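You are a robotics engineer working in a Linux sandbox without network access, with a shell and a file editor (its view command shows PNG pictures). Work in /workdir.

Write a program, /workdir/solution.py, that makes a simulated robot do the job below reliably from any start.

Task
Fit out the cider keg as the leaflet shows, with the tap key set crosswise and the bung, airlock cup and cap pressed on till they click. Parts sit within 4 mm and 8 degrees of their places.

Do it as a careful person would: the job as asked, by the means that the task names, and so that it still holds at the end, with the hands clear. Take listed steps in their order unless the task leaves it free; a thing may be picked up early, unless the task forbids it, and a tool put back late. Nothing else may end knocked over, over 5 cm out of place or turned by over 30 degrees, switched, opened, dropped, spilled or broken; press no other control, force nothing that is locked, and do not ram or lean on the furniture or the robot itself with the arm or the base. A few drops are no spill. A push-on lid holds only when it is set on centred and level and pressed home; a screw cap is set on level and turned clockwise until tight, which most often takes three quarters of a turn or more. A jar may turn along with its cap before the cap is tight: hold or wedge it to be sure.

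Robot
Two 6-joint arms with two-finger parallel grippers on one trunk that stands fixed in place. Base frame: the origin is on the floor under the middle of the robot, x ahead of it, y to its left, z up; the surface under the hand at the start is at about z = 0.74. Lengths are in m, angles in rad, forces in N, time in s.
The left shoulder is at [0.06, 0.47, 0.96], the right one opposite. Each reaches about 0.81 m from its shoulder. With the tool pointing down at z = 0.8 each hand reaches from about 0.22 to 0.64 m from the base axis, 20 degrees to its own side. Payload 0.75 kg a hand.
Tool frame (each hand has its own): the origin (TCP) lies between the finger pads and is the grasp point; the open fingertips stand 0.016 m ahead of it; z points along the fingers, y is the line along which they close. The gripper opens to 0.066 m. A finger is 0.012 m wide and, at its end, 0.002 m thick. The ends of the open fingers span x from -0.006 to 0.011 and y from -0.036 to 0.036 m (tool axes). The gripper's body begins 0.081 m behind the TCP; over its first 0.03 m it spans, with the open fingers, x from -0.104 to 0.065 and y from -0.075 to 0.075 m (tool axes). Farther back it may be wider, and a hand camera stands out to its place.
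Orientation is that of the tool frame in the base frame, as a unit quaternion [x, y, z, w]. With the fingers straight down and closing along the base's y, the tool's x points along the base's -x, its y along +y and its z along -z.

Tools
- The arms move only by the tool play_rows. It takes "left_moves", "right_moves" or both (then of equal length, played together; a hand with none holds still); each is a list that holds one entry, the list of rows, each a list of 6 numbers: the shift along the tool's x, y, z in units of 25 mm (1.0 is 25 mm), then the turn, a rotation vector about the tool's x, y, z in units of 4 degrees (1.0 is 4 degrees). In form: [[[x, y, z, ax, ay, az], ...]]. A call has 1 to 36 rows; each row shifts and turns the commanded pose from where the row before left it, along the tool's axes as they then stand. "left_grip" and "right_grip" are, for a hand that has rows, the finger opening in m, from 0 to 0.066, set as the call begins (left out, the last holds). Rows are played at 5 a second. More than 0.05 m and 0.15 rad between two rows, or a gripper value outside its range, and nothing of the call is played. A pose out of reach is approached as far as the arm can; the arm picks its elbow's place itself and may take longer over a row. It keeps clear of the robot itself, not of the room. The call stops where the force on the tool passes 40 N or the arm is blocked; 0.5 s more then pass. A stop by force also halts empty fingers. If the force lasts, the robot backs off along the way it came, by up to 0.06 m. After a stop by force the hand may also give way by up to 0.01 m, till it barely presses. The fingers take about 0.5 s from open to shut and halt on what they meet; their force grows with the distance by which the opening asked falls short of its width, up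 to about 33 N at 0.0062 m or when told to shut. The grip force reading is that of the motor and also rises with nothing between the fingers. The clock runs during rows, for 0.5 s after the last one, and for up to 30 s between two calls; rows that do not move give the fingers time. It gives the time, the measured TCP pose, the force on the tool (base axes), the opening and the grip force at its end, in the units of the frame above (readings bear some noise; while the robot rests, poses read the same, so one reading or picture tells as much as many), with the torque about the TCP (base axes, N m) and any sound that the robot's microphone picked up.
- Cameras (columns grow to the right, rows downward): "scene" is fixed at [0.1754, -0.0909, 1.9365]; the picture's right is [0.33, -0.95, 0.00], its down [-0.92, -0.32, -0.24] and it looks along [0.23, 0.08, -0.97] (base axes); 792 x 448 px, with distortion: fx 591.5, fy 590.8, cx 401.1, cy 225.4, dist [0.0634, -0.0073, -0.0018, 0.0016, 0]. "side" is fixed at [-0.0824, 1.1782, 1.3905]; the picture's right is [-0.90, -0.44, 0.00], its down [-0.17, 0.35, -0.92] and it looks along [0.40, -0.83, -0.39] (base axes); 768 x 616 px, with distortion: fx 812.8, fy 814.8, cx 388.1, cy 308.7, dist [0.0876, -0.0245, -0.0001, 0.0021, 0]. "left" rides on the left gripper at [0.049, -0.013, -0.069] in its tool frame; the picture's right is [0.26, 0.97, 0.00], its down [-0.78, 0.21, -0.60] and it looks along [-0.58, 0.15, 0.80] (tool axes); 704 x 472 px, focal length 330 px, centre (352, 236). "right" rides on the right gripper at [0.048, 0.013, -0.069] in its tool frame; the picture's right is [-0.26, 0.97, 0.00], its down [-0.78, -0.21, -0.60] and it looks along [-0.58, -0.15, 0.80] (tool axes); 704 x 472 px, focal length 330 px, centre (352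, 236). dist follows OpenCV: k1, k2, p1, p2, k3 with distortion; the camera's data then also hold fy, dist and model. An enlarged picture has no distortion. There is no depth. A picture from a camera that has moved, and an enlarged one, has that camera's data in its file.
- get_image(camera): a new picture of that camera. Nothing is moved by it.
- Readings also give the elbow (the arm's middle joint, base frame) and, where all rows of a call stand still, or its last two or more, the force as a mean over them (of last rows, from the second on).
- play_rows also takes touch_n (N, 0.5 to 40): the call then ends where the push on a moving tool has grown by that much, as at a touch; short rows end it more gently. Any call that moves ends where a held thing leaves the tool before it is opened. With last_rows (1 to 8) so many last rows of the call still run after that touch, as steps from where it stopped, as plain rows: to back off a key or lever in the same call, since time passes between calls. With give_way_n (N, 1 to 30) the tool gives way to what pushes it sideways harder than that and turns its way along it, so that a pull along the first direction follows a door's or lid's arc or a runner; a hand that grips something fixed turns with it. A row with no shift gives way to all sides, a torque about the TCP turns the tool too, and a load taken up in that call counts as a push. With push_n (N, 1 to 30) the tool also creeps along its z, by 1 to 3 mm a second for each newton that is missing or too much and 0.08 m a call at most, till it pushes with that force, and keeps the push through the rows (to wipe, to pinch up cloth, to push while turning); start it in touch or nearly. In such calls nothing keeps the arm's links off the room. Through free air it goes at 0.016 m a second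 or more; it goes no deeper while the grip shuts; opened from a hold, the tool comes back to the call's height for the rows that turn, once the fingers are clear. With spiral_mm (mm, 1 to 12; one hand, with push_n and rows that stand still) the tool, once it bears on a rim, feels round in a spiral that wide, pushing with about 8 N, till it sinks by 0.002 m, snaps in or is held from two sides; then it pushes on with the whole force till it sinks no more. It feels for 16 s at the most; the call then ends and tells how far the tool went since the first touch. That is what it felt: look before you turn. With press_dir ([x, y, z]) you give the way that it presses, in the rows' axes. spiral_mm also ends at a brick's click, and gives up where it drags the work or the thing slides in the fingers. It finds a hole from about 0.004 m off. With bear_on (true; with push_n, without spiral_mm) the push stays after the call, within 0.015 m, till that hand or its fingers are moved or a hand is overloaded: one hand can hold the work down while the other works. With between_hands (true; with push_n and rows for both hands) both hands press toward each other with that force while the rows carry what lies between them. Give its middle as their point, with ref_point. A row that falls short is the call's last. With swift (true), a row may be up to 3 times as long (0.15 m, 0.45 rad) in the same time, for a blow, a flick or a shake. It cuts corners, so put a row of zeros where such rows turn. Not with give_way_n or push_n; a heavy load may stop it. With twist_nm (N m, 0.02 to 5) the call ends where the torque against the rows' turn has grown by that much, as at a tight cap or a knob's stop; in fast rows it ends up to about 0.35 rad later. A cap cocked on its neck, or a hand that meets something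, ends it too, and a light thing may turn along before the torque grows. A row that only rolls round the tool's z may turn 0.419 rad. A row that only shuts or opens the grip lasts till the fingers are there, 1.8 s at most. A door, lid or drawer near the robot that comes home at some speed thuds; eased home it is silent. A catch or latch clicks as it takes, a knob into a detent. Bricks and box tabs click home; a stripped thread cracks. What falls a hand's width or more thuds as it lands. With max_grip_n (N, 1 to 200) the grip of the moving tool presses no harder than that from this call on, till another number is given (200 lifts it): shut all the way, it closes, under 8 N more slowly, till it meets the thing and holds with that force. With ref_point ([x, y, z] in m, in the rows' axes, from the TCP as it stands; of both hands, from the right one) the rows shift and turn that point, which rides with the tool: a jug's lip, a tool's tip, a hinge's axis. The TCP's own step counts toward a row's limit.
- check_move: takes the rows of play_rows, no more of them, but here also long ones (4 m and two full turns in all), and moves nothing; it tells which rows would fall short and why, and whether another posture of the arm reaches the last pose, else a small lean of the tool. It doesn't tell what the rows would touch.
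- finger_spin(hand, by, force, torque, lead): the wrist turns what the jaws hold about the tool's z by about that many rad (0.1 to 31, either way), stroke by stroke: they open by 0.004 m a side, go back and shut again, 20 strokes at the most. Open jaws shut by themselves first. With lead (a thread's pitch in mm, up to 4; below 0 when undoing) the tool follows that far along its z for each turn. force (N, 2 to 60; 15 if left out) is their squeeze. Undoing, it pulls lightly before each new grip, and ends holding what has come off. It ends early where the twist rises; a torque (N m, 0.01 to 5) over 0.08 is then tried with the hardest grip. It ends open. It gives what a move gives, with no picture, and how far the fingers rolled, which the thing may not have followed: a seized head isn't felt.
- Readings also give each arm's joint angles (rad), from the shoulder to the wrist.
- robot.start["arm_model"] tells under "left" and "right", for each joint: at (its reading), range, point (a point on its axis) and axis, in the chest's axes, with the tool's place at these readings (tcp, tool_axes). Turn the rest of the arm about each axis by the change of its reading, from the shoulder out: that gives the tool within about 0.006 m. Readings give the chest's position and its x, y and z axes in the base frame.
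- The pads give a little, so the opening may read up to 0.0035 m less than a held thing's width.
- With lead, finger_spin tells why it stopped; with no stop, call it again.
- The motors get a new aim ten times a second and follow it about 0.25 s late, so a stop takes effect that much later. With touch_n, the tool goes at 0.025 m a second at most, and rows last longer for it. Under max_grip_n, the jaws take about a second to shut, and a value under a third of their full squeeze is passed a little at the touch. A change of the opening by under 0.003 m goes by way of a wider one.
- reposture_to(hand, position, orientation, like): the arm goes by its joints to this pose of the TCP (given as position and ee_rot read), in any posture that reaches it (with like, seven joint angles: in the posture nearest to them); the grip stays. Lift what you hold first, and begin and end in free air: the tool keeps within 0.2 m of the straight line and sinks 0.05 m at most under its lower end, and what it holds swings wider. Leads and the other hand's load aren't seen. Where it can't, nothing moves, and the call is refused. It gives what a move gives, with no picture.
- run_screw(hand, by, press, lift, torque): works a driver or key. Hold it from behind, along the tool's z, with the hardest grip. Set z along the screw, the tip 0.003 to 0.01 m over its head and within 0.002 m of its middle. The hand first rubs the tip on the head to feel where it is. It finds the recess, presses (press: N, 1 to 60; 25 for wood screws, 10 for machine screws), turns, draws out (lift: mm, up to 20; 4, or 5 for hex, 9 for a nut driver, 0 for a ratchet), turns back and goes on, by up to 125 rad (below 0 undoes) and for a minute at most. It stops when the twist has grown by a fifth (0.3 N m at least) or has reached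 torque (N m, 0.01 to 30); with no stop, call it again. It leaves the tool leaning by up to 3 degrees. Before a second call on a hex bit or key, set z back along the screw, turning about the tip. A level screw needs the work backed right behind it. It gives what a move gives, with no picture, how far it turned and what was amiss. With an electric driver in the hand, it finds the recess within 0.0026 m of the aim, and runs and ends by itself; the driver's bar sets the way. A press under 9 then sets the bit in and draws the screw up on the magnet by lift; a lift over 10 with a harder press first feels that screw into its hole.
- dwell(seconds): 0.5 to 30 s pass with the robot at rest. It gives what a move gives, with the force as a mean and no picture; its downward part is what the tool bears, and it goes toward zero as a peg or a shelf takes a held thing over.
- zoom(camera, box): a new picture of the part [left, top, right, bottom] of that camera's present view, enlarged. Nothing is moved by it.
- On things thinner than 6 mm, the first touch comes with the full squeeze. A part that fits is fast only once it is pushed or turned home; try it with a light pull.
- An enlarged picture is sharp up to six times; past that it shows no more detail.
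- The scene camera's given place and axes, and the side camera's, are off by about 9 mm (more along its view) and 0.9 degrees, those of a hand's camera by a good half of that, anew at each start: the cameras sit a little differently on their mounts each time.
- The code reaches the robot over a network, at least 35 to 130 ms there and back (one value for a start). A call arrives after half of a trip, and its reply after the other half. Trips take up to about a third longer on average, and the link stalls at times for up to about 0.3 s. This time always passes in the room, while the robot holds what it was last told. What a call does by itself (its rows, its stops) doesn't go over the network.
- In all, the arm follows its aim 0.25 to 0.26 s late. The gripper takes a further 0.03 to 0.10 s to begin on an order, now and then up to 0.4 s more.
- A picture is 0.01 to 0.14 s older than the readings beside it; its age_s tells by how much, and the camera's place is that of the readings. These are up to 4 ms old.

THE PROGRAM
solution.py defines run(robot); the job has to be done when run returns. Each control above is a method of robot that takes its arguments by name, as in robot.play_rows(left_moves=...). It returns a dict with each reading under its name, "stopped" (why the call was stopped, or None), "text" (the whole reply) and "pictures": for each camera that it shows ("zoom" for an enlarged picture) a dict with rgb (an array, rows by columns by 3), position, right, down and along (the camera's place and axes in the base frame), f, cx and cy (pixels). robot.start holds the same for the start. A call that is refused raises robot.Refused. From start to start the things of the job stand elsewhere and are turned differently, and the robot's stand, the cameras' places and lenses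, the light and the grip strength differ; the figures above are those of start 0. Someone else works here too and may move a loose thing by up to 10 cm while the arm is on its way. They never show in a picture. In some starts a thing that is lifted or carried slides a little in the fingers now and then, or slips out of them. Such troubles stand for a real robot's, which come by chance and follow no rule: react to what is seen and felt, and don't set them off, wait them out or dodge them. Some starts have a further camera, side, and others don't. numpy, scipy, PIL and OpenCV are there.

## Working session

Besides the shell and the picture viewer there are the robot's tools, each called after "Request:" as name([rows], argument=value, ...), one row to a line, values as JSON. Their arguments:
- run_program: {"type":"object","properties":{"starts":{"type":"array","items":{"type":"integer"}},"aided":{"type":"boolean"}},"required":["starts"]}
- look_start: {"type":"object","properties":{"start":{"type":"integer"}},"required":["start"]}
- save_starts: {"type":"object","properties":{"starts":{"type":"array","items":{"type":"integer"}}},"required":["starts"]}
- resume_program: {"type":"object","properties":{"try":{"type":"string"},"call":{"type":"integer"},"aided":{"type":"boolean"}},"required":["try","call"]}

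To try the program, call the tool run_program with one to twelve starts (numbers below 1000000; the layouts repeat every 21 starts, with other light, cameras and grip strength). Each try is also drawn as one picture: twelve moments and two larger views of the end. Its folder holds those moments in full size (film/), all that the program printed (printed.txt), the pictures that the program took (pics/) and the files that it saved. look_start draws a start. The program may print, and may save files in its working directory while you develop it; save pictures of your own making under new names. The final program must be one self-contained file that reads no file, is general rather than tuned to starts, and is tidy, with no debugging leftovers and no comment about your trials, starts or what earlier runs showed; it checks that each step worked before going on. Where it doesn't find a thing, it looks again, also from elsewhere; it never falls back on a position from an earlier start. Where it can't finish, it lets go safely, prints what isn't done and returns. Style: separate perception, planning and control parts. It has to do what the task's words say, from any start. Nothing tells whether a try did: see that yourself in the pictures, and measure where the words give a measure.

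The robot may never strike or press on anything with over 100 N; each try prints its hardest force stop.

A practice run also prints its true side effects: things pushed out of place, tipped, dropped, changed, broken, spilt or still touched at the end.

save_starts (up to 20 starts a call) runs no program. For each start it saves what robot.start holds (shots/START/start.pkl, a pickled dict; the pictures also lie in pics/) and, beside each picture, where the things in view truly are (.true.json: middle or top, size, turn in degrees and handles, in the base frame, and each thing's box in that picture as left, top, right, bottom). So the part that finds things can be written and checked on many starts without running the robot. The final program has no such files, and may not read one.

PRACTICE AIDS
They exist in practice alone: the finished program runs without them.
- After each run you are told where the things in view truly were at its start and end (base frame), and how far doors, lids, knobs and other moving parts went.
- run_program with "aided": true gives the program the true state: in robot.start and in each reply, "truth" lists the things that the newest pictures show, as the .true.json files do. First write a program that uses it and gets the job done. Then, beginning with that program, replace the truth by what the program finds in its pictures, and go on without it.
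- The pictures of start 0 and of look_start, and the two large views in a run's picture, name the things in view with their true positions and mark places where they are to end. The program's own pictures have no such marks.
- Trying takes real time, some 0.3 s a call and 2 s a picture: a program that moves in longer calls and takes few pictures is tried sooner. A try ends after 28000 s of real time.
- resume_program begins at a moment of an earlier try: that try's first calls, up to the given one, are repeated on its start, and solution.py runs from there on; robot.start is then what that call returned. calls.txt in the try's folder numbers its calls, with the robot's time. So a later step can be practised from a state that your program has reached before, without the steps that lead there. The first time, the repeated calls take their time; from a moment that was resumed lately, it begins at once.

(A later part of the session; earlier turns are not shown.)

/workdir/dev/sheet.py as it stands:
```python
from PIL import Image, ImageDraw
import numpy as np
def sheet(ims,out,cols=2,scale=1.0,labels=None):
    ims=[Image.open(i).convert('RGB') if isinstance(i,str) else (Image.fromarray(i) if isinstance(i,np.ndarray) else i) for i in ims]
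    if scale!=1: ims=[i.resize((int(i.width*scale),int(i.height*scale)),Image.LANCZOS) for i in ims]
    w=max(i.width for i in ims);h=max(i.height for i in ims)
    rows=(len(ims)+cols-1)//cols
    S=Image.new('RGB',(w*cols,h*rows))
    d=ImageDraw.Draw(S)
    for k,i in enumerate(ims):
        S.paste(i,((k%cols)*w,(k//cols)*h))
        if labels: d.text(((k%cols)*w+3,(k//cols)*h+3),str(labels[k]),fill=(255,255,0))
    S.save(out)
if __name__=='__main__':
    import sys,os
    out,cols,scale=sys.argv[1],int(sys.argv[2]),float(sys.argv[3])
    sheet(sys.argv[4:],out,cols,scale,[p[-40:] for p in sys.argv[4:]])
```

Request:
run_program(starts=[112,113,114,115,116,117,118,119,120,123,127,140], aided=false)

```text
start 112: the program ran to its end; ended at 458 s after 363 calls; force stops 0; side effects: none; picture: runs/051_start112/film.png
truly, at the start (base frame, m): oak keg middle [0.351, 0.017, 0.831], turned 99.0 degrees; tap key middle [0.604, 0.274, 0.811], turned -95.0 degrees; dial thermometer middle [0.624, 0.468, 0.778], turned -15.0 degrees; airlock bell middle [0.567, 0.201, 0.763], turned -171.0 degrees; bored bung middle [0.312, 0.233, 0.755], turned -143.0 degrees; airlock cup middle [0.512, 0.127, 0.779], turned 22.0 degrees; airlock cap middle [0.444, -0.27, 0.753], turned -114.0 degrees; tall fitting block middle [0.607, 0.307, 0.776], turned -95.0 degrees; low fitting block middle [0.54, -0.15, 0.754], turned -90.0 degrees; leaflet middle [0.729, -0.138, 0.873], turned -90.0 degrees
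truly, at the end (base frame, m): oak keg middle [0.351, 0.017, 0.831], turned 99.0 degrees; tap key middle [0.334, 0.13, 0.815], turned -171.0 degrees; dial thermometer middle [0.363, -0.061, 0.901], turned 172.0 degrees; airlock bell middle [0.357, -0.01, 0.973], turned 98.0 degrees; bored bung middle [0.355, -0.01, 0.918], turned 125.0 degrees; airlock cup middle [0.355, -0.01, 0.951], turned 42.0 degrees; airlock cap middle [0.355, -0.009, 0.99], turned -15.0 degrees
real 612 s cpu 29 s calls 363 pics 188

start 113: the program ran to its end; ended at 584 s after 431 calls; force stops 0; side effects: none; picture: runs/051_start113/film.png
truly, at the start (base frame, m): oak keg middle [0.543, -0.035, 0.831], turned -66.0 degrees; tap key middle [0.535, 0.296, 0.811], turned -80.0 degrees; dial thermometer middle [0.461, 0.334, 0.778], turned 132.0 degrees; airlock bell middle [0.517, -0.291, 0.763], turned -22.0 degrees; bored bung middle [0.293, 0.251, 0.755], turned -171.0 degrees; airlock cup middle [0.343, -0.269, 0.779], turned 78.0 degrees; airlock cap middle [0.411, -0.258, 0.753], turned 58.0 degrees; tall fitting block middle [0.529, 0.329, 0.776], turned -80.0 degrees
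truly, at the end (base frame, m): oak keg middle [0.543, -0.035, 0.831], turned -66.0 degrees; tap key middle [0.589, -0.14, 0.815], turned -157.0 degrees; dial thermometer middle [0.511, 0.038, 0.901], turned -2.0 degrees; airlock bell middle [0.532, -0.011, 0.973], turned 75.0 degrees; bored bung middle [0.532, -0.01, 0.918], turned -86.0 degrees; airlock cup middle [0.532, -0.01, 0.951], turned -167.0 degrees; airlock cap middle [0.532, -0.01, 0.99], turned -18.0 degrees
#157 Setback: the right hand is held up
real 746 s cpu 35 s calls 431 pics 211

start 114: the program ran to its end; ended at 605 s after 417 calls; force stops 0; side effects: none; picture: runs/051_start114/film.png
truly, at the start (base frame, m): oak keg middle [0.577, 0.142, 0.831], turned 2.0 degrees; tap key middle [0.53, 0.333, 0.811], turned -117.0 degrees; dial thermometer middle [0.359, 0.506, 0.778], turned 151.0 degrees; airlock bell middle [0.501, -0.039, 0.763], turned 63.0 degrees; bored bung middle [0.355, 0.013, 0.755], turned 81.0 degrees; airlock cup middle [0.428, -0.029, 0.779], turned 54.0 degrees; airlock cap middle [0.435, -0.299, 0.753], turned 154.0 degrees; tall fitting block middle [0.545, 0.363, 0.776], turned -117.0 degrees; low fitting block middle [0.54, -0.2, 0.754], turned -90.0 degrees
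truly, at the end (base frame, m): oak keg middle [0.575, 0.119, 0.831], turned 27.0 degrees; tap key middle [0.678, 0.17, 0.815], turned 117.0 degrees; dial thermometer middle [0.505, 0.083, 0.901], turned 56.0 degrees; airlock bell middle [0.549, 0.105, 0.973], turned -11.0 degrees; bored bung middle [0.551, 0.106, 0.918], turned 86.0 degrees; airlock cup middle [0.551, 0.106, 0.951], turned 50.0 degrees; airlock cap middle [0.551, 0.106, 0.99], turned -121.0 degrees
real 746 s cpu 39 s calls 417 pics 208

start 115: the program ran to its end; ended at 578 s after 416 calls; force stops 0; side effects: none; picture: runs/051_start115/film.png
truly, at the start (base frame, m): oak keg middle [0.563, -0.198, 0.831], turned 111.0 degrees; tap key middle [0.636, 0.114, 0.811], turned -54.0 degrees; dial thermometer middle [0.34, 0.253, 0.778], turned -49.0 degrees; airlock bell middle [0.281, -0.212, 0.763], turned -13.0 degrees; bored bung middle [0.337, 0.148, 0.755], turned 55.0 degrees; airlock cup middle [0.376, -0.217, 0.779], turned 63.0 degrees; airlock cap middle [0.299, -0.331, 0.753], turned -130.0 degrees; tall fitting block middle [0.616, 0.14, 0.776], turned -54.0 degrees; low fitting block middle [0.54, -0.4, 0.754], turned -90.0 degrees
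truly, at the end (base frame, m): oak keg middle [0.567, -0.14, 0.831], turned 117.0 degrees; tap key middle [0.515, -0.038, 0.815], turned -153.0 degrees; dial thermometer middle [0.603, -0.212, 0.901], turned 121.0 degrees; airlock bell middle [0.579, -0.165, 0.973], turned -114.0 degrees; bored bung middle [0.579, -0.165, 0.918], turned -46.0 degrees; airlock cup middle [0.579, -0.165, 0.951], turned 107.0 degrees; airlock cap middle [0.579, -0.164, 0.99], turned 132.0 degrees
#23 Setback: the keg is not where it was
real 707 s cpu 35 s calls 416 pics 208

start 116: the program ran to its end; ended at 631 s after 445 calls; force stops 0; side effects: none; picture: runs/051_start116/film.png
truly, at the start (base frame, m): oak keg middle [0.526, 0.03, 0.831], turned -3.0 degrees; tap key middle [0.617, 0.168, 0.811], turned -90.0 degrees; dial thermometer middle [0.581, 0.508, 0.778], turned 136.0 degrees; airlock bell middle [0.395, -0.352, 0.763], turned -71.0 degrees; bored bung middle [0.392, 0.164, 0.755], turned -124.0 degrees; airlock cup middle [0.44, -0.11, 0.779], turned -145.0 degrees; airlock cap middle [0.283, -0.284, 0.753], turned 48.0 degrees; low fitting block middle [0.54, -0.2, 0.754], turned -90.0 degrees; tall fitting block middle [0.617, 0.201, 0.776], turned -90.0 degrees
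truly, at the end (base frame, m): oak keg middle [0.531, 0.007, 0.831], turned -17.0 degrees; tap key middle [0.641, -0.026, 0.815], turned -108.0 degrees; dial thermometer middle [0.456, 0.029, 0.901], turned -52.0 degrees; airlock bell middle [0.505, 0.013, 0.973], turned -150.0 degrees; bored bung middle [0.505, 0.015, 0.918], turned 169.0 degrees; airlock cup middle [0.505, 0.015, 0.951], turned 148.0 degrees; airlock cap middle [0.505, 0.015, 0.99], turned -35.0 degrees
real 725 s cpu 38 s calls 445 pics 210

start 117: the program ran to its end; ended at 664 s after 501 calls; force stops 0; side effects: none; picture: runs/051_start117/film.png
truly, at the start (base frame, m): oak keg middle [0.529, -0.047, 0.831], turned 176.0 degrees; tap key middle [0.497, 0.138, 0.811], turned -72.0 degrees; dial thermometer middle [0.409, 0.157, 0.778], turned -127.0 degrees; airlock bell middle [0.371, -0.309, 0.763], turned -158.0 degrees; bored bung middle [0.584, 0.328, 0.755], turned 140.0 degrees; airlock cup middle [0.363, -0.389, 0.779], turned -100.0 degrees; airlock cap middle [0.564, -0.388, 0.753], turned 165.0 degrees; low fitting block middle [0.54, -0.3, 0.754], turned -90.0 degrees; tall fitting block middle [0.488, 0.169, 0.776], turned -72.0 degrees
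truly, at the end (base frame, m): oak keg middle [0.529, -0.047, 0.831], turned 176.0 degrees; tap key middle [0.415, -0.038, 0.815], turned -95.0 degrees; dial thermometer middle [0.609, -0.053, 0.901], turned -64.0 degrees; airlock bell middle [0.555, -0.049, 0.973], turned -31.0 degrees; bored bung middle [0.556, -0.049, 0.918], turned 14.0 degrees; airlock cup middle [0.556, -0.049, 0.951], turned -176.0 degrees; airlock cap middle [0.556, -0.05, 0.99], turned 140.0 degrees
#178 Setback: the left arm doesn't reach
#201 Setback: the fingers missed the bung
#227 Setback: the fingers missed the bung
real 734 s cpu 35 s calls 501 pics 252

start 118: the program ran to its end; ended at 575 s after 418 calls; force stops 0; side effects: none; picture: runs/051_start118/film.png
truly, at the start (base frame, m): oak keg middle [0.587, -0.047, 0.831], turned -87.0 degrees; tap key middle [0.633, 0.181, 0.811], turned -91.0 degrees; dial thermometer middle [0.43, 0.421, 0.778], turned -91.0 degrees; airlock bell middle [0.455, -0.353, 0.763], turned -5.0 degrees; bored bung middle [0.313, 0.032, 0.755], turned 154.0 degrees; airlock cup middle [0.466, -0.068, 0.779], turned -3.0 degrees; airlock cap middle [0.45, -0.225, 0.753], turned 49.0 degrees; low fitting block middle [0.59, -0.25, 0.754], turned -90.0 degrees; tall fitting block middle [0.634, 0.214, 0.776], turned -91.0 degrees
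truly, at the end (base frame, m): oak keg middle [0.587, -0.047, 0.831], turned -87.0 degrees; tap key middle [0.593, -0.161, 0.815], turned -177.0 degrees; dial thermometer middle [0.583, 0.033, 0.901], turned -47.0 degrees; airlock bell middle [0.585, -0.019, 0.973], turned 89.0 degrees; bored bung middle [0.585, -0.019, 0.918], turned 97.0 degrees; airlock cup middle [0.585, -0.019, 0.951], turned 50.0 degrees; airlock cap middle [0.585, -0.02, 0.99], turned -8.0 degrees
real 682 s cpu 36 s calls 418 pics 207

start 119: the program ran to its end; ended at 453 s after 355 calls; force stops 0; side effects: none; picture: runs/051_start119/film.png
truly, at the start (base frame, m): oak keg middle [0.414, 0.181, 0.831], turned -1.0 degrees; tap key middle [0.549, 0.379, 0.811], turned -88.0 degrees; dial thermometer middle [0.656, 0.432, 0.752], turned -162.0 degrees; airlock bell middle [0.651, 0.083, 0.763], turned 36.0 degrees; bored bung middle [0.439, 0.416, 0.755], turned 33.0 degrees; airlock cup middle [0.343, 0.003, 0.779], turned -136.0 degrees; airlock cap middle [0.451, -0.181, 0.753], turned -69.0 degrees; tall fitting block middle [0.548, 0.412, 0.776], turned -88.0 degrees
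truly, at the end (base frame, m): oak keg middle [0.414, 0.181, 0.831], turned -1.0 degrees; tap key middle [0.529, 0.18, 0.815], turned 90.0 degrees; dial thermometer middle [0.335, 0.182, 0.901], turned 18.0 degrees; airlock bell middle [0.388, 0.181, 0.973], turned 55.0 degrees; bored bung middle [0.387, 0.182, 0.918], turned -48.0 degrees; airlock cup middle [0.387, 0.182, 0.951], turned -169.0 degrees; airlock cap middle [0.387, 0.182, 0.99], turned -99.0 degrees
real 532 s cpu 25 s calls 355 pics 185

start 120: the program ran to its end; ended at 1211 s after 701 calls; force stops 0; side effects: ck bell on the floor; picture: runs/051_start120/film.png
truly, at the start (base frame, m): oak keg middle [0.559, -0.077, 0.831], turned -86.0 degrees; tap key middle [0.659, 0.202, 0.811], turned -87.0 degrees; dial thermometer middle [0.537, 0.411, 0.778], turned -67.0 degrees; airlock bell middle [0.477, -0.415, 0.763], turned 63.0 degrees; bored bung middle [0.512, 0.114, 0.755], turned 107.0 degrees; airlock cup middle [0.404, -0.064, 0.779], turned -95.0 degrees; airlock cap middle [0.484, -0.322, 0.753], turned -92.0 degrees; low fitting block middle [0.59, -0.3, 0.754], turned -90.0 degrees; tall fitting block middle [0.657, 0.235, 0.776], turned -87.0 degrees
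truly, at the end (base frame, m): oak keg middle [0.56, -0.076, 0.831], turned -86.0 degrees; tap key middle [0.568, -0.191, 0.815], turned -176.0 degrees; dial thermometer middle [0.554, 0.002, 0.901], turned -100.0 degrees; airlock bell middle [0.229, -0.904, 0.011], turned -15.0 degrees; bored bung middle [0.479, -0.405, 0.758], turned 134.0 degrees; airlock cup middle [0.455, -0.427, 0.758], turned 133.0 degrees; airlock cap middle [0.484, -0.322, 0.753], turned -92.0 degrees
#197 Setback: the bung is not where it was
#366 Setback: the bell is not where it was
#414 Setback: the fingers missed the bung
#450 Setback: the fingers missed the bung
#499 Setback: the fingers missed the bung
#549 Setback: the fingers missed the bung
#597 Setback: the fingers missed the bung
#647 Setback: the fingers missed the bung
#695 Setback: the fingers missed the bung
#701 Not finished (too many setbacks): the bell is not fitted; the cap is not fitted; a catch is loose
real 1027 s cpu 68 s calls 701 pics 335

start 123: the program ran to its end; ended at 547 s after 428 calls; force stops 0; side effects: none; picture: runs/051_start123/film.png
truly, at the start (base frame, m): oak keg middle [0.473, 0.039, 0.831], turned 24.0 degrees; tap key middle [0.487, 0.299, 0.811], turned -120.0 degrees; dial thermometer middle [0.572, 0.368, 0.79], turned -20.0 degrees; airlock bell middle [0.367, -0.12, 0.763], turned 30.0 degrees; bored bung middle [0.676, 0.158, 0.755], turned 66.0 degrees; airlock cup middle [0.382, -0.177, 0.779], turned -10.0 degrees; airlock cap middle [0.51, -0.284, 0.753], turned 0.0 degrees; low fitting block middle [0.54, -0.2, 0.754], turned -90.0 degrees; tall fitting block middle [0.503, 0.328, 0.776], turned -120.0 degrees
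truly, at the end (base frame, m): oak keg middle [0.473, 0.039, 0.831], turned 24.0 degrees; tap key middle [0.578, 0.085, 0.815], turned 114.0 degrees; dial thermometer middle [0.401, 0.007, 0.901], turned -94.0 degrees; airlock bell middle [0.448, 0.029, 0.973], turned -49.0 degrees; bored bung middle [0.448, 0.028, 0.918], turned 105.0 degrees; airlock cup middle [0.448, 0.028, 0.951], turned -94.0 degrees; airlock cap middle [0.449, 0.028, 0.99], turned -67.0 degrees
#361 Setback: the cap is not where it was
real 623 s cpu 29 s calls 428 pics 218

start 127: the program ran to its end; ended at 466 s after 256 calls; force stops 0; side effects: none; picture: runs/051_start127/film.png
truly, at the start (base frame, m): oak keg middle [0.389, 0.052, 0.831], turned -133.0 degrees; tap key middle [0.619, 0.217, 0.811], turned -115.0 degrees; dial thermometer middle [0.656, 0.155, 0.778], turned 153.0 degrees; airlock bell middle [0.573, -0.348, 0.763], turned 146.0 degrees; bored bung middle [0.393, 0.358, 0.755], turned 50.0 degrees; airlock cup middle [0.626, 0.025, 0.779], turned -132.0 degrees; airlock cap middle [0.457, -0.339, 0.753], turned -56.0 degrees; low fitting block middle [0.54, -0.2, 0.754], turned -90.0 degrees; tall fitting block middle [0.633, 0.247, 0.776], turned -115.0 degrees
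truly, at the end (base frame, m): oak keg middle [0.389, 0.052, 0.831], turned -133.0 degrees; tap key middle [0.311, -0.031, 0.815], turned -43.0 degrees; dial thermometer middle [0.7, 0.249, 0.778], turned 168.0 degrees; airlock bell middle [0.573, -0.348, 0.763], turned 146.0 degrees; bored bung middle [0.393, 0.358, 0.755], turned 50.0 degrees; airlock cup middle [0.626, 0.025, 0.779], turned -132.0 degrees; airlock cap middle [0.457, -0.339, 0.753], turned -56.0 degrees
#110 Setback: the thermometer can't be taken
#123 Setback: the thermometer can't be taken
#136 Setback: the thermometer can't be taken
#149 Setback: the thermometer can't be taken
#162 Setback: the thermometer can't be taken
#194 Setback: the thermometer is not to be seen
#216 Setback: the thermometer can't be taken
#254 Setback: the thermometer can't be taken
#256 Not finished (too many setbacks): the thermometer is not fitted; the bung is not fitted; the cup is not fitted; the bell is not fitted; the cap is not fitted
real 622 s cpu 165 s calls 256 pics 161

start 140: the program ran to its end; ended at 546 s after 409 calls; force stops 0; side effects: none; picture: runs/051_start140/film.png
truly, at the start (base frame, m): oak keg middle [0.414, 0.181, 0.831], turned -1.0 degrees; tap key middle [0.549, 0.379, 0.811], turned -88.0 degrees; dial thermometer middle [0.656, 0.432, 0.752], turned -162.0 degrees; airlock bell middle [0.651, 0.083, 0.763], turned 36.0 degrees; bored bung middle [0.439, 0.416, 0.755], turned 33.0 degrees; airlock cup middle [0.343, 0.003, 0.779], turned -136.0 degrees; airlock cap middle [0.451, -0.181, 0.753], turned -69.0 degrees; tall fitting block middle [0.548, 0.412, 0.776], turned -88.0 degrees; low fitting block middle [0.54, -0.15, 0.754], turned -90.0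 degrees
truly, at the end (base frame, m): oak keg middle [0.414, 0.181, 0.831], turned -1.0 degrees; tap key middle [0.529, 0.18, 0.815], turned 89.0 degrees; dial thermometer middle [0.335, 0.183, 0.901], turned 11.0 degrees; airlock bell middle [0.387, 0.182, 0.973], turned 15.0 degrees; bored bung middle [0.387, 0.182, 0.918], turned 121.0 degrees; airlock cup middle [0.387, 0.182, 0.951], turned -165.0 degrees; airlock cap middle [0.387, 0.182, 0.99], turned -112.0 degrees
#103 Setback: the left arm was stopped: stopped in row 7 (left hand): the held thing left the tool; the commanded pose is now the measured one
#185 Setback: the bung is not where it was
real 627 s cpu 29 s calls 409 pics 217
```

```bash
cd /workdir; grep -n "TEXT\|SETBACK\| t=" runs/051_start120/log.txt | cut -c1-150 | sed -n 28,75p
```

```text
277:#197 SETBACK the bung is not where it was
278:#197 t=321 GET_CLEAR
281:#199 t=324 SURVEY
293:#211 t=330 SEARCH_BY_HAND
294:#211 t=330 FIT bung
295:#211 t=330 PICK bung
296:#211 t=330 GRASP bung L x0 z30 w36 p50 o58 c1.8
309:#223 t=350 INSERT bung o58 c1.3
319:#228 t=361 WATCH right bung
327:#231 t=366 ENTER left bung
338:   #239 TEXT heard: snap
349:#244 t=380 SURVEY
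361:#256 t=392 FIT cup
362:#256 t=392 PICK cup
363:#256 t=392 GRASP cup R x0 z58 w36 p40 o58 c0.4
380:#272 t=417 INSERT cup o58 c0.1
406:#282 t=429 WATCH left cup
416:#285 t=435 ENTER right cup
443:#296 t=444 TAP cup
476:   #314 TEXT heard: snap
479:#315 t=470 SURVEY
489:#325 t=476 FIT bell
490:#325 t=476 PICK bell
491:#325 t=476 GRASP bell R x0 z41 w22 p45 o44 c0.8
503:#336 t=494 INSERT bell o44 c0.4
529:#346 t=506 WATCH left bell
539:#349 t=513 ENTER right bell
561:   #361 TEXT heard: pop
577:#366 SETBACK the bell is not where it was
578:#366 t=533 GET_CLEAR
581:#368 t=540 SURVEY
583:   #370 TEXT heard: thud, thud, thud
591:#377 t=552 INSPECT bell
592:#377 t=552 WATCH left bell
603:#382 t=566 SEARCH_BY_HAND
622:#400 t=622 FIT bell
623:#400 t=622 PRESS bung
648:#414 SETBACK the fingers missed the bung
649:#414 t=640 GET_CLEAR
655:#419 t=647 SURVEY
664:#427 t=652 INSPECT bell
665:#427 t=652 WATCH left bell
674:#432 t=666 SEARCH_BY_HAND
675:#432 t=666 FIT bell
676:#432 t=666 INSPECT bell
677:#432 t=666 WATCH left bell
686:#436 t=680 PRESS bung
711:#450 SETBACK the fingers missed the bung
```

View /workdir/runs/051_start120/film.png

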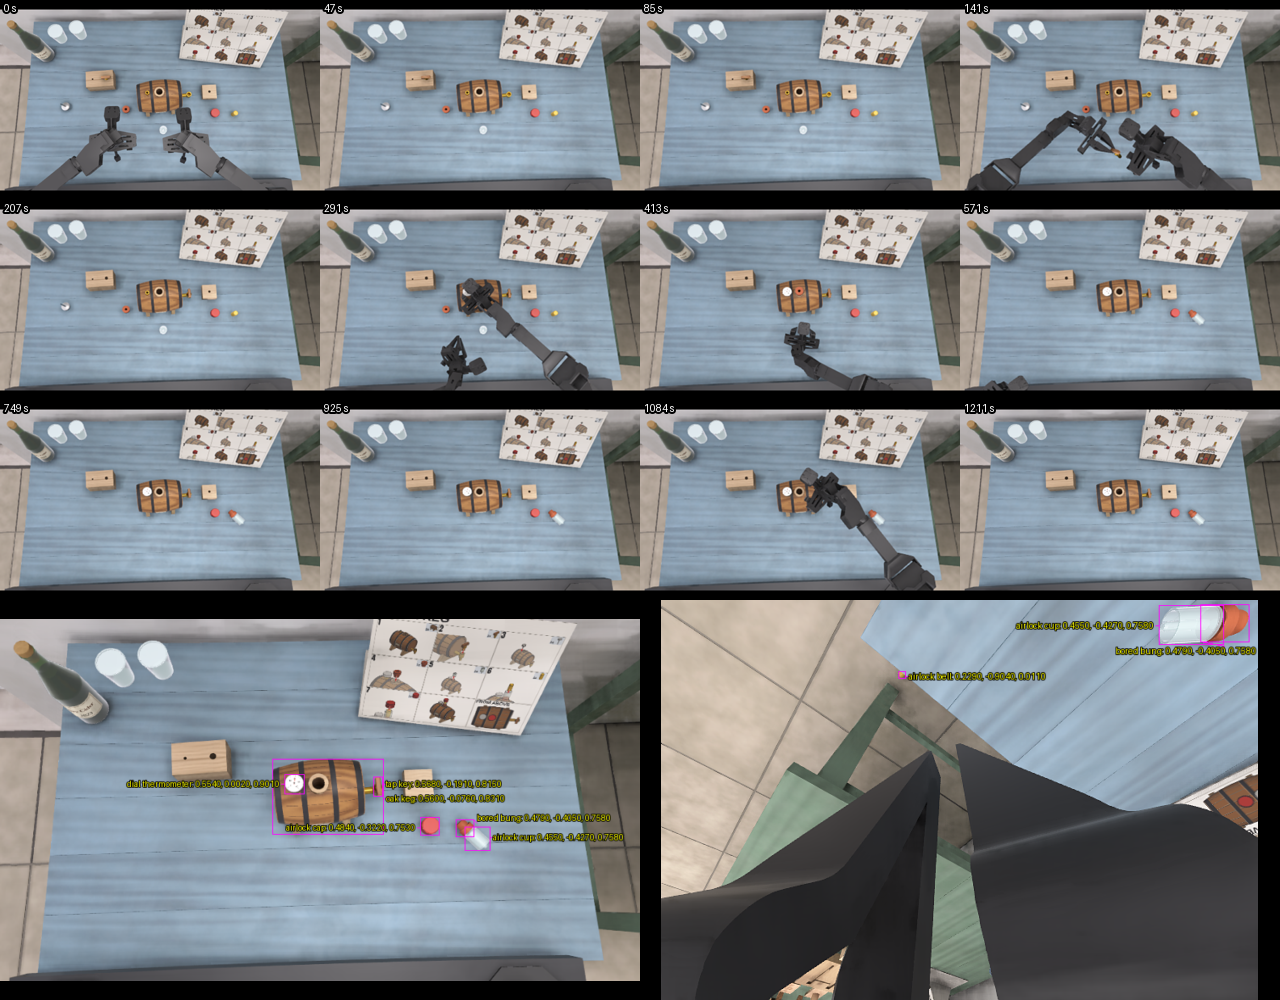

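```bash
cd /workdir; sed -n 529,592p runs/051_start120/log.txt | cut -c1-130; sed -n 1,40p dev/dbg.py | cut -c1-200
```

```text
#346 t=506 WATCH left bell
   #347 move l 627mm short[0.6 1.6 3.0][-0.1 -0.2 -0.3] F[-4.0 9.4 0.1]
      watch True dist 280 el -1 az 160
   #348 see r/keg 0.00 n0 d[0.0 0.0 0.0][0.0 0.0 0.0] sd[0.8 0.8 0.8]
   #348 see r/cup 0.72 n24 d[0.0 0.1 -0.3][-0.0 0.4 -0.0] sd[0.7 0.7 0.8]
   #348 see r/bell 0.91 n88 d[0.0 -0.0 -0.0][-0.0 0.0 0.0] sd[2.1 2.1 2.0]
   #349 see l/keg 0.83 n101 d[0.3 1.7 -1.3][0.2 0.0 0.1] sd[1.1 1.3 1.2]
   #349 see l/cup 0.47 n139 d[0.0 -0.0 -0.8][0.2 0.2 -0.1] sd[0.7 0.7 0.8]
   #349 see l/bell 0.89 n76 d[0.2 -0.3 -0.3][-0.2 -0.1 -0.0] sd[0.7 0.7 0.7]
      bell in seat: [-2.4 -0.7 55.4] tilt [0.1 0.5] sd [0.5 0.4 0.4]
#349 t=513 ENTER right bell
   #350 move r 12mm short[0.1 0.5 2.3][0.3 -0.3 -0.0] F[-0.3 1.2 2.9]
   #351 move r 2mm short[-0.8 1.4 2.4][0.3 -0.2 0.1] F[-5.5 -4.2 -3.0]
   #352 move r 3mm short[0.7 -0.9 1.9][0.0 -0.0 -0.2] F[1.4 0.9 -4.5]
   #353 move r 2mm short[-0.5 -0.8 -4.4][-0.1 0.3 0.1] F[0.3 0.4 -4.3]
   #354 move r 5mm short[-0.0 0.9 0.9][0.0 0.0 0.2] F[12.8 12.4 3.4]
   #355 move r 11mm short[-0.2 0.3 -1.2][-0.4 0.2 0.2] F[6.1 5.7 3.3]
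   #356 see r/keg 0.00 n0 d[0.0 0.0 0.0][0.0 0.0 0.0] sd[0.7 0.7 0.6]
   #356 see r/cup 0.76 n62 d[-0.3 0.1 0.3][-0.1 -0.2 0.0] sd[0.6 0.6 0.6]
   #356 see r/bell 0.93 n88 d[0.0 0.0 -0.0][0.0 0.0 0.0] sd[2.2 2.1 2.0]
   #357 see l/keg 0.84 n98 d[0.1 -0.1 0.0][0.0 -0.1 -0.0] sd[0.6 0.6 0.5]
   #357 see l/cup 0.47 n115 d[0.1 -0.0 0.6][0.0 0.1 0.0] sd[0.6 0.5 0.5]
   #357 see l/bell 0.93 n46 d[-0.0 -0.7 0.4][-0.0 0.0 -0.0] sd[0.7 0.6 0.6]
      bell in seat: [0.0 0.3 33.0] tilt [-0.3 -0.1] sd [0.5 0.4 0.4]
   #358 move r 27mm short[-0.6 -0.2 4.4][-0.2 -0.2 0.2] F[-3.7 -3.4 0.5]
   #359 see r/keg 0.23 n12 d[0.2 -0.2 0.1][-0.0 0.0 0.1] sd[0.7 0.6 0.5]
   #359 see r/cup 0.70 n77 d[0.0 -0.1 -0.2][-0.0 -0.2 -0.0] sd[0.6 0.5 0.5]
   #359 see r/bell 0.77 n88 d[0.0 0.0 -0.1][-0.0 0.0 -0.0] sd[2.1 2.1 2.0]
   #360 see l/keg 0.84 n96 d[0.0 0.0 -0.1][0.0 -0.1 -0.0] sd[0.6 0.5 0.5]
   #360 see l/cup 0.54 n73 d[0.2 0.0 -0.6][-0.0 -0.0 -0.0] sd[0.6 0.5 0.5]
   #360 see l/bell 0.59 n40 d[-0.1 -0.3 -0.3][0.0 -0.1 -0.0] sd[0.6 0.5 0.5]
      bell in seat: [0.2 -0.2 1.6] tilt [0.1 -0.3] sd [0.4 0.4 0.3]
   #361 TEXT heard: pop
   #361 grip r 44 -> 27.3 F0
   #362 move r 55mm short[-0.6 -0.2 2.6][-0.1 -0.2 0.1] F[11.2 9.6 0.0]
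   #363 see r/keg 0.10 n9 d[0.1 0.4 0.3][-0.0 -0.0 0.0] sd[0.7 0.6 0.5]
   #363 see r/cup 0.26 n84 d[-0.4 0.7 0.2][-0.1 -0.0 0.0] sd[0.5 0.5 0.5]
   #363 see r/bell 0.18 n116 d[0.8 -0.7 1.9][0.4 0.5 -0.0] sd[0.6 0.6 3.0]
   #364 see l/keg 0.83 n100 d[-0.0 -0.0 0.1][0.0 -0.1 -0.0] sd[0.5 0.5 0.5]
   #364 see l/cup 0.05 n95 d[-0.0 0.1 -0.3][0.0 0.0 -0.0] sd[0.5 0.5 0.5]
   #364 see l/bell 0.21 n93 d[0.1 0.1 7.0][-0.4 0.0 0.0] sd[0.7 0.6 3.0]
   #365 see s/keg 0.92 n88 d[-0.1 0.0 0.1][0.0 0.0 0.0] sd[0.5 0.5 0.5]
   #365 see s/cup 0.25 n52 d[-0.2 0.0 -0.0][0.1 -0.2 -0.0] sd[0.5 0.5 0.6]
   #365 see s/bell 0.33 n72 d[0.0 0.1 0.4][-0.9 -0.1 0.0] sd[0.7 0.7 3.1]
   #366 see r/bell 0.17 n116 d[0.7 -0.7 0.8][0.6 0.8 -0.0] sd[0.6 0.6 3.0]
   #366 see r/bell 0.25 n109 d[-5.1 4.3 -3.9][-0.2 -0.3 0.1] sd[1.6 1.6 5.0]
   #366 see r/bell 0.30 n112 d[1.2 -1.1 29.9][1.3 -1.0 -0.0] sd[3.4 3.4 9.4]
Setback: the bell is not where it was
#366 SETBACK the bell is not where it was
#366 t=533 GET_CLEAR
   #367 grip l 66 -> 65.8 F0
   #368 grip r 37 -> 27.6 F0
#368 t=540 SURVEY
   #369 move l 632mm short[-3.0 -1.6 0.3][0.1 0.0 0.3] F[6.7 3.9 3.2]
   #370 TEXT heard: thud, thud, thud
   #370 move r 610mm short[-0.5 -0.6 2.7][-0.3 0.2 -0.0] F[5.8 -5.2 3.2]
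   #372 see s/keg 0.91 n152 d[-0.0 -0.1 0.1][0.0 0.0 -0.0] sd[0.5 0.5 0.5]
   #373 see s/leaflet 0.90 n50 d[-0.0 0.0 0.1][-0.1 -0.1 0.0] sd[0.5 0.5 0.6]
   #374 see s/tall block 0.87 n133 d[0.1 0.1 -0.3][0.0 -0.0 0.0] sd[0.5 0.4 0.6]
   #375 see s/low block 0.79 n138 d[0.1 -0.0 -0.4][0.0 0.0 0.0] sd[0.4 0.4 0.6]
   #376 see s/key 0.84 n59 d[-0.1 -0.0 -0.1][0.0 0.1 -0.0] sd[0.6 0.5 0.7]
   #377 see s/cap 0.91 n151 d[0.0 -0.0 -0.2][0.0 -0.0 0.0] sd[0.5 0.5 1.3]
#377 t=552 INSPECT bell
#377 t=552 WATCH left bell
import sys,pickle,glob,time,json
sys.path.insert(0,'/workdir/dev')
from sheet import sheet
for f in sorted(glob.glob('/workdir/src/*.py')): exec(compile(open(f).read(),f,'exec'),globals())
np.set_printoptions(precision=2,suppress=True,linewidth=200)
def draw(view,items,scale=1,gamma=0.8):
    im=(255*(np.clip(view.rgb,0,255)/255.)**gamma).astype(np.uint8)
    if scale!=1: im=cv2.resize(im,None,fx=scale,fy=scale,interpolation=cv2.INTER_CUBIC)
    for shape,frame,covers,col in items:
        px=view.pixel_size(apply(frame,shape.middle))
        P,_=visible_edges(view,shape,frame,covers,max(4*px/scale,0.0004))
        for u in (view.project(apply(frame,P))+.5)*scale-.5: cv2.circle(im,tuple(int(round(x*16)) for x in u),12,col,-1,cv2.LINE_AA,4)
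    return im
def tool_of(r,h): return pose(r[h+'_position'],Rotation.from_quat(r[h+'_ee_rot']).as_matrix())
def keg_true(t):
    a=t['yaw']*DEG; c=np.array(t['centre'])-0.02725*np.array([np.cos(a),np.sin(a),0]); c[2]=0.74
    return pose(c,rot_about(2,a))
NAMES={'keg':'oak keg','key':'tap key','thermometer':'dial thermometer','bell':'airlock bell','bung':'bored bung','cup':'airlock cup','cap':'airlock cap','low block':'low fitting block','tall block':'
def true_pose(n,t):
    if n=='keg': return keg_true(t)
    R=rot_about(2,t['yaw']*DEG)@rot_about(0,t.get('tilt',0)*DEG)
    return pose(np.array(t['centre'])-R@SHAPES[n].middle,R)
def scene_data(s): return pickle.load(open(glob.glob(f'/workdir/runs/0[01][09]_start{s}/data.pkl')[0],'rb'))
def crop(view,T,shape,half=0.05,size=200,items=None):
    a,_=view.aimed(apply(T,shape.middle),half,2*half/size); return draw(a,items if items is not None else [(shape,T,[],(0,255,0))],1)
class Run:
    def __init__(s,name):
        s.dir=glob.glob(f'/workdir/runs/*{name}')[-1]; s.T=pickle.load(open(s.dir+'/trace.pkl','rb')); s.n=int(s.dir.split('start')[-1])
    def view(s,call):
        k,a,rec=s.T['calls'][call-1]; c,p=next(iter(rec['pictures'].items()))
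        f=glob.glob(f'{s.dir}/pics/{call:03d}_*.png')+glob.glob(f'{s.dir}/pics/{call+1:03d}_*.png')[:0]
        f=s.files()[sum(len(r[2]['pictures']) for r in s.T['calls'][:call-1])]
        v=View.of(dict(p,rgb=cv2.imread(f)[...,::-1])); v.camera=a['camera']; return v
    def files(s): return [f for f in sorted(glob.glob(s.dir+'/pics/*.png'),key=lambda f:int(f.split('/')[-1].split('_')[0])) if not f.split('/')[-1].startswith('000')]
    def meas(s,call,name=None): return [m for m in s.T['meas'] if m['call']==call and name in (None,m['name'])]
    def belief(s,m):
        st=pickle.load(open('/workdir/shots/0/start.pkl','rb')); B=Belief({h:Kinematics(h,st) for h in SIDES})
        for k,v in m['value'].items(): B.put(k,v,spread(MM,DEG),m['parent'][k])
        for h in SIDES: B.arms[h].shoulder=B.value[h+' shoulder'][:3,3]
        B.joints,B.opening=dict(m['joints']),dict(m['opening']); return B
```

```bash
cd /workdir; for r in 051_start127 050_start106 048_start85; do echo == $r; grep -n "TEXT\|SETBACK\| t=\|search.*thermo\|shoving" runs/$r/log.txt | grep -v "SURVEY\|GET_CLEAR\|SEARCH_BY\|CALIB" | cut -c1-120 | head -24; done
```

```text
== 051_start127
13:   #13 search scene thermometer [656.3 176.1 778.9] tilt 177
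44:#38 t=70 FIT key
45:#38 t=70 TURN_KEY
62:#55 t=114 PICK key
63:#55 t=114 GRASP key L x-15 z40 w12 p40 o34 c4.4
78:#69 t=134 INSERT key o21 c2.9
98:#79 t=146 WATCH right key
106:#82 t=151 ENTER left key
144:   #109 search scene thermometer [701.6 251.2 777.7] tilt 180
146:#110 t=175 FIT thermometer
147:#110 t=175 SHOVE_KEG
148:   shoving None
149:#110 t=175 PICK thermometer
151:#110 SETBACK the thermometer can't be taken
164:   #122 search scene thermometer [701.5 251.4 777.7] tilt 180
167:#123 t=201 FIT thermometer
168:#123 t=201 SHOVE_KEG
169:   shoving None
170:#123 t=201 PICK thermometer
172:#123 SETBACK the thermometer can't be taken
185:   #135 search scene thermometer [701.4 251.6 777.7] tilt 180
188:#136 t=221 FIT thermometer
189:#136 t=221 SHOVE_KEG
190:   shoving None
== 050_start106
13:   #13 search scene thermometer [663.3 167.0 777.8] tilt 178
44:#38 t=67 FIT key
45:#38 t=67 TURN_KEY
62:#55 t=110 PICK key
63:#55 t=110 GRASP key L x-15 z40 w12 p40 o34 c4.3
77:#68 t=129 INSERT key o21 c2.9
97:#78 t=141 WATCH right key
105:#81 t=146 ENTER left key
143:   #108 search scene thermometer [698.3 229.4 777.6] tilt 180
145:#109 t=170 FIT thermometer
146:#109 t=170 SHOVE_KEG
147:   shoving None
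148:#109 t=170 PICK thermometer
150:#109 SETBACK the thermometer can't be taken
163:   #121 search scene thermometer [698.2 229.8 777.6] tilt 180
166:#122 t=197 FIT thermometer
167:#122 t=197 SHOVE_KEG
168:   shoving None
169:#122 t=197 PICK thermometer
171:#122 SETBACK the thermometer can't be taken
184:   #134 search scene thermometer [698.1 230.0 777.7] tilt 180
187:#135 t=220 FIT thermometer
188:#135 t=220 PICK thermometer
189:#135 t=220 GRASP thermometer L x0 z11 w6 p155 o15 c18.9
== 048_start85
13:   #12 search scene thermometer [656.2 150.4 765.0] tilt 2
44:#37 t=73 FIT key
45:#37 t=73 PICK thermometer
47:#37 SETBACK the thermometer can't be taken
60:   #49 search scene thermometer [660.1 155.5 764.4] tilt 2
63:#50 t=79 FIT key
64:#50 t=79 PICK thermometer
66:#50 SETBACK the thermometer can't be taken
79:   #62 search scene thermometer [659.4 155.3 766.1] tilt 2
82:#63 t=84 FIT key
83:#63 t=84 PICK thermometer
84:#63 t=84 GRASP thermometer L x0 z70 w40 p30 o62 c4.7
96:#74 t=103 SET_DOWN
116:   #94 search scene thermometer [298.9 289.2 753.1] tilt 76
118:#95 t=124 TURN_KEY
134:#111 t=169 PICK key
135:#111 t=169 GRASP key L x-15 z40 w12 p40 o34 c4.4
149:#124 t=188 INSERT key o21 c2.4
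168:#135 t=203 WATCH right key
176:#138 t=208 ENTER left key
213:#164 t=233 FIT thermometer
214:#164 t=233 PICK thermometer
215:#164 t=233 GRASP thermometer L x0 z70 w40 p40 o62 c0.4
227:#175 t=251 INSERT thermometer o62 c0.2
```

View /workdir/runs/051_start127/film.png

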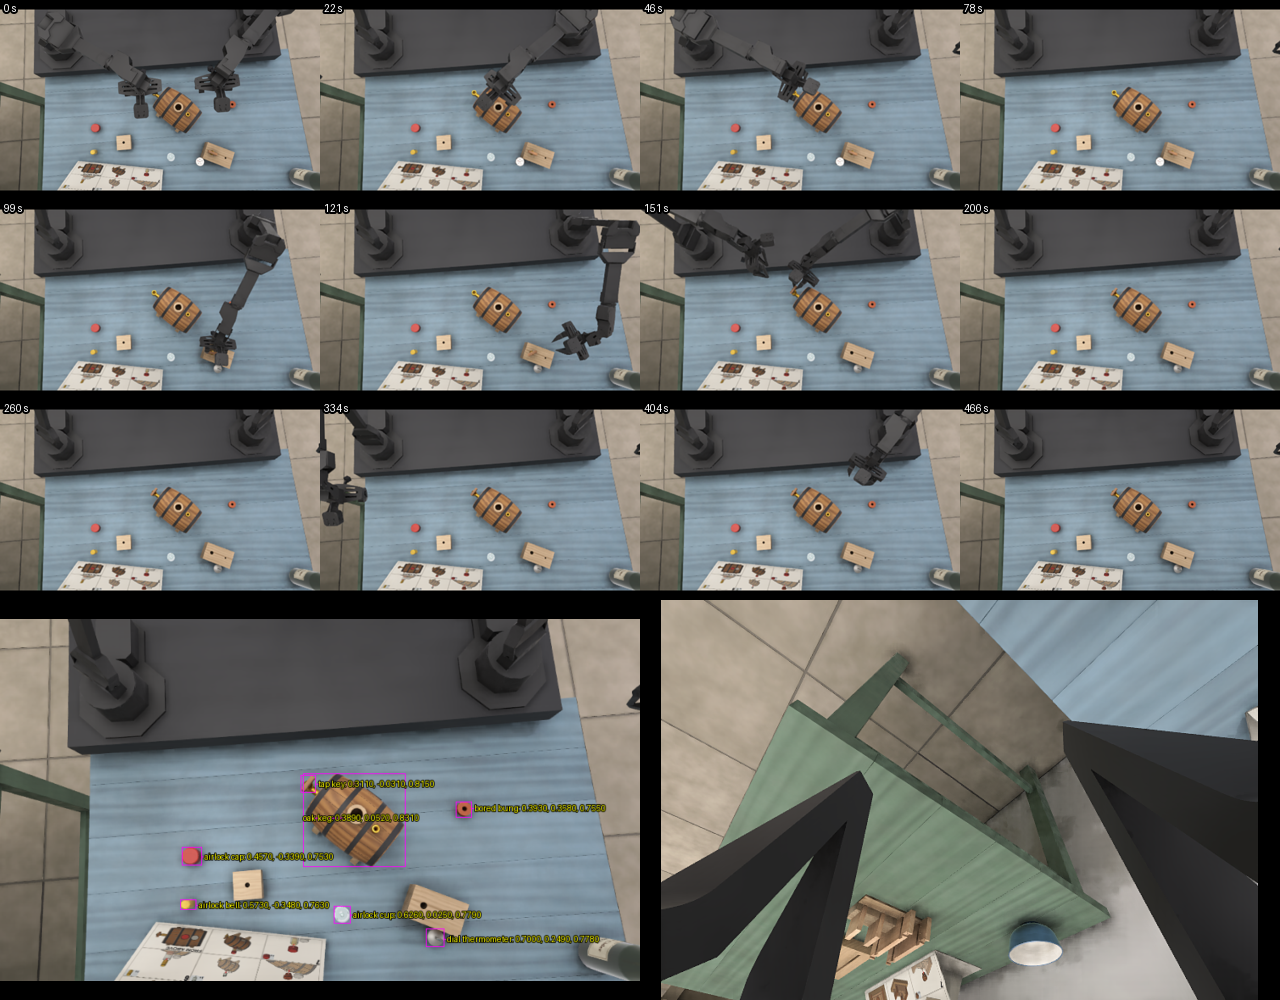

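```bash
cd /workdir; sed -n 41,60p dev/dbg.py | cut -c1-220; cat dev/replay.py | cut -c1-220; cat dev/bench.py | cut -c1-220;  cat dev/fake.py | cut -c1-200; ls -d runs/*_start{1,22,43,64,85,106,127,18,39,60,81,102,123} 2>/dev/null | tr '\n' ' '
```

```text
    def pic(s,call,name=None,half=None,size=400,plain=False):
        v=s.view(call); ms=[m for m in s.meas(call) if m['name'] in SHAPES]
        if not ms: return v.rgb.astype(np.uint8)
        v=v.at(ms[-1]['cam']); fix=lambda m:ms[-1]['cam']@inverse(m['cam'])@m['frame']
        items=[] if plain else [(SHAPES[m['name']],fix(m),[],(0,255,0) if m['score']>least_score(m['name']) else (255,0,255)) for m in ms]
        if name is None: return draw(v,items)
        m=[m for m in ms if m['name']==name][-1]
        return crop(v,fix(m),SHAPES[name],half or SHAPES[name].radius*1.2,size,items)
def save(ims,cols=3,f='/tmp/o.png'):
    H=max(i.shape[0] for i in ims); W=max(i.shape[1] for i in ims); rows=-(-len(ims)//cols); out=np.zeros((rows*H,cols*W,3),np.uint8)
    for k,i in enumerate(ims): out[k//cols*H:k//cols*H+i.shape[0],k%cols*W:k%cols*W+i.shape[1]]=i
    cv2.imwrite(f,out[...,::-1])
START0=pickle.load(open('/workdir/shots/0/start.pkl','rb'))
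def joint_log(R,side):
    """per play_rows call: integrated command (up to the unknown start), joints, torques"""
    A=Kinematics(side,START0); C=None; out=[]
    for i,(k,a,r) in enumerate(R.T['calls']):
        if k not in('play_rows','dwell'): continue
        rows=a.get(side+'_moves',[[]])[0]
        if C is None: C=np.eye(4)
# replays Sight on the pictures of a run
exec(open('/workdir/dev/dbg.py').read()); import re
class Pics:
    """a robot that answers zoom from the recorded scene pictures of calls a..b"""
    def __init__(s,R,a,b):
        s.start=START0; s.Refused=KeyError; s.P=[]
        for c in range(a,b+1):
            k,arg,rec=R.T['calls'][c-1]
            if k=='zoom' and arg['camera']=='scene': s.P.append(dict(rec['pictures']['zoom'],rgb=R.view(c).rgb.astype(np.uint8)))
        s.P.sort(key=lambda p:p['f']); s.one=s.P[0]
    def zoom(s,camera,box):
        one=s.one; H,W=one['rgb'].shape[:2]; m=W/(box[2]-box[0])
        if m<1.05: return dict(pictures=dict(zoom=one))
        p=dict(one,f=one['f']*m,cx=(one['cx']-box[0])*m,cy=(one['cy']-box[1])*m); v=View.of(p)
        out=np.zeros((H,W,3),np.float32); pts=v.eye+v.rays(np.indices((W,H)).T)
        for q in s.P:
            w=View.of(q); u=w.project(pts); ok=w.contains(u,-1); new=w.sample(u)
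            if q is not one and ok.sum()>50: new=new*np.median(out[ok]+1,0)/np.median(new[ok]+1,0)
            out[ok]=new[ok]
        p['rgb']=np.clip(out,0,255).astype(np.uint8); return dict(pictures=dict(zoom=p))
def replay(R,a,b):
    """a Job whose belief is that of the last measurement up to call b"""
    P=Pics(R,a,b); J=Job(P); m=[m for m in R.T['meas'] if a<=m['call']<=b and m['camera']=='scene'][0]; B=J.belief
    for k,v in m['value'].items(): B.put(k,v,np.eye(6)*1e-6 if k in SIDES else spread(0.3*MM,0.02*DEG),m['parent'][k])
    for h in SIDES: B.arms[h].shoulder=B.value[h+' shoulder'][:3,3]
    B.joints.update(m['joints']); B.opening.update(m['opening']); J.sight.lenses['scene']=View.of(P.one); return J
def after_drop(R,name):
    txt=open(R.dir+'/log.txt').read(); d=int(re.search(r'#(\d+) SETBACK DROPPED '+name,txt).group(1))
    e=min(int(x) for x in re.findall(r'#(\d+) t=\d+ SEARCH_BY_HAND',txt) if int(x)>d); return d,e
exec(open('/workdir/dev/dbg.py').read())
LAY=pickle.load(open('/workdir/dev/layouts.pkl','rb'))
class Rec:
    def __init__(s,n):
        s.D=pickle.load(open(sorted(glob.glob(f'/workdir/runs/*_start{n}/data.pkl'))[-1 if n>20 else 0],'rb')) if n>20 else scene_data(n)
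        s.start=s.D.get('start') or pickle.load(open(f'/workdir/shots/{n}/start.pkl','rb')); o=s.D['out']; s.Refused=KeyError
        s.own=[v for k,v in o.items() if k not in('one','tiles','full')]
        s.src=sorted([o['one'],*o['tiles'],*s.own],key=lambda p:p['f']); s.one=o['one']; s.n=0
    def zoom(s,camera,box):
        s.n+=1; one=s.one; H,W=one['rgb'].shape[:2]; m=W/(box[2]-box[0])
        if m<1.05: return dict(pictures=dict(zoom=one))
        p=dict(one,f=one['f']*m,cx=(one['cx']-box[0])*m,cy=(one['cy']-box[1])*m); v=View.of(p); c=v.eye+v.rays(v.size/2)
        best=None
        for q in s.own+s.D['out']['tiles']:
            w=View.of(q); off=np.abs((w.project(c)-w.size/2)/w.size).max()
            if 0.6<q['f']/p['f']<1.3 and off<0.3:
                k=off+abs(np.log(q['f']/p['f']))
                if best is None or k<best[0]: best=k,q
        if best: return dict(pictures=dict(zoom=best[1]))
        out=np.zeros((H,W,3),np.float32); pts=v.eye+v.rays(np.indices((W,H)).T)
        for q in s.src:
            w=View.of(q); u=w.project(pts); ok=w.contains(u,-1); new=w.sample(u)
            if q is not one and ok.sum()>50: new=new*np.median(out[ok]+1,0)/np.median(new[ok]+1,0)
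            out[ok]=new[ok]
        p['rgb']=np.clip(out,0,255).astype(np.uint8); return dict(pictures=dict(zoom=p))
def job(n):
    R=Rec(n); J=Job(R)
    for h in SIDES: J.belief.joints[h]=np.array(R.D['r'][h+'_joint angles'])[MOVING_JOINTS]
    return R,J
def bench(n,quiet=False):
    R,J=job(n); S,B=J.sight,J.belief; view=S.view('scene'); row=[]; L=LAY[n%21]
    for name in SURVEY:
        t=L.get(NAMES[name]); got=[]; old=S.recognise
        def rec(*a):
            out=old(*a); f=out[0]
            got.append((f.score,t and f.frame is not None and np.linalg.norm((apply(f.frame,SHAPES[name].middle)-t['centre'])[:2])<0.055)); return out
        S.recognise=rec; J.search(view,name); S.recognise=old
        if name in PARTS and name!='key' and not quiet:
            keep=dict(B.value); cov=B.covariance.copy(); B.drop(name); table=S.table_map(view,name); false=0
            for spot in table.spots(name,5):
                if np.linalg.norm((spot-t['centre'])[:2])>0.07 and not any(np.linalg.norm(apply(f,sh.middle)-spot)<25*MM for sh,f in B.things()):
                    f=S.recognise(S.aligned(S.view('scene',spot,1.5*SHAPES[name].radius+20*MM)),'scene',name,spot,TABLE_Z,table.ground_at(spot))[0]; false=max(false,f.score)
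            B.value=keep; B.covariance=cov
        else: false=None
        s=name[:3]
        if name not in B: s+=' MISSING'
        elif t:
            d=np.linalg.norm((apply(B[name],SHAPES[name].middle)-t['centre'])[:2]); tilt=angle_between(B[name][:3,2],UP)/DEG
            if d>0.055: s+=' WRONG'
            elif abs(tilt-t.get('tilt',0))>15: s+=' TILT%.0f'%tilt
        if got: s+=' %.2f'%max([g[0] for g in got if g[1] or not t] or [0])+('' if len(got)==1 else '#%d'%len(got))
        if false: s+='/%.2f'%false
        row.append(s)
    print(n,' '.join(row),flush=True); return J
if __name__=='__main__':
    for n in eval(sys.argv[1]): bench(n,len(sys.argv)>2)
class FakeScene:
    def __init__(s,n):
        s.D=scene_data(n); s.start=pickle.load(open(f'/workdir/shots/{n}/start.pkl','rb')); o=s.D['out']
        s.src=sorted([o['one'],*o['tiles'],*[v for k,v in o.items() if k not in('one','tiles','full')]],key=lambda p:p['f']); s.n=0
    def zoom(s,camera,box):
        s.n+=1; one=s.src[0]; H,W=one['rgb'].shape[:2]; m=W/(box[2]-box[0])
        p=dict(one,f=one['f']*m,cx=(one['cx']-box[0])*m,cy=(one['cy']-box[1])*m); out=np.zeros((H,W,3),np.float32); v=View.of(p)
        pts=v.eye+v.rays(np.indices((W,H)).T)
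        for q in s.src:
            w=View.of(q); u=w.project(pts); ok=w.contains(u,-1); out[ok]=w.sample(u)[ok]
        p['rgb']=out.astype(np.uint8); return dict(pictures=dict(zoom=p))
def fake_world(n):
    R=FakeScene(n); arms={h:Kinematics(h,R.start) for h in SIDES}; B=Belief(arms)
    for h in SIDES: B.joints[h]=np.array(R.start[h+'_joint angles'])[MOVING_JOINTS]; B.opening[h]=0.066
    S=Sight(R,B)
    for h in SIDES: B.joints[h]=np.array(R.D['r'][h+'_joint angles'])[MOVING_JOINTS]
    return R,B,S
def solved_world(n):
    import os
    R,B,S=fake_world(n); f=f'/tmp/world{n}.pkl'
    if not os.path.exists(f):
        v=S.view('scene')
        for k in ('keg','leaflet','tall block','low block','bung','cap','bell','thermometer','cup'): S.search(v,k)
        T=true_pose('keg',R.D['truth']['oak keg']); off=np.r_[(T[:3,3]-B['keg'][:3,3])[:2],0]
        pickle.dump({k:shifted(B[k],off) for k in SHAPES if k in B},open(f,'wb'))
    for k,T in pickle.load(open(f,'rb')).items():
        t=R.D['truth'].get(NAMES[k])
        if t and k!='leaflet' and t['tilt'] in (0,180): T=true_pose(k,t)
        B.put(k,T,spread(MM,DEG))
    B.put('key',inverse(B['tall block'])@true_pose('key',R.D['truth']['tap key']),spread(MM,DEG),'tall block')
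    return R,B,S
def gdesc(c):
    if c.grip is None: return 'NONE'
    G=c.grip.frame; p=G[:3,3]+G[:3,:3]@PAD; pitch=np.arctan2(-G[2,0],-G[2,2])/DEG
    return '%s x%.0f z%.0f w%.0f p%.0f o%.0f c%.1f'%(c.side[0].upper(),p[0]*1e3,p[2]*1e3,c.grip.width*1e3,pitch,c.opening*1e3,c.cost)
runs/009_start1 runs/010_start18 runs/029_start1 runs/031_start1 runs/031_start18 runs/037_start1 runs/037_start43 runs/039_start1 runs/039_start43 runs/042_start43 runs/045_start43 runs/046_start39 runs/046_start43 runs/046_start60 runs/046_start64 runs/046_start85 runs/048_start85 runs/050_start102 runs/050_start106 runs/051_start123 runs/051_start127 
```

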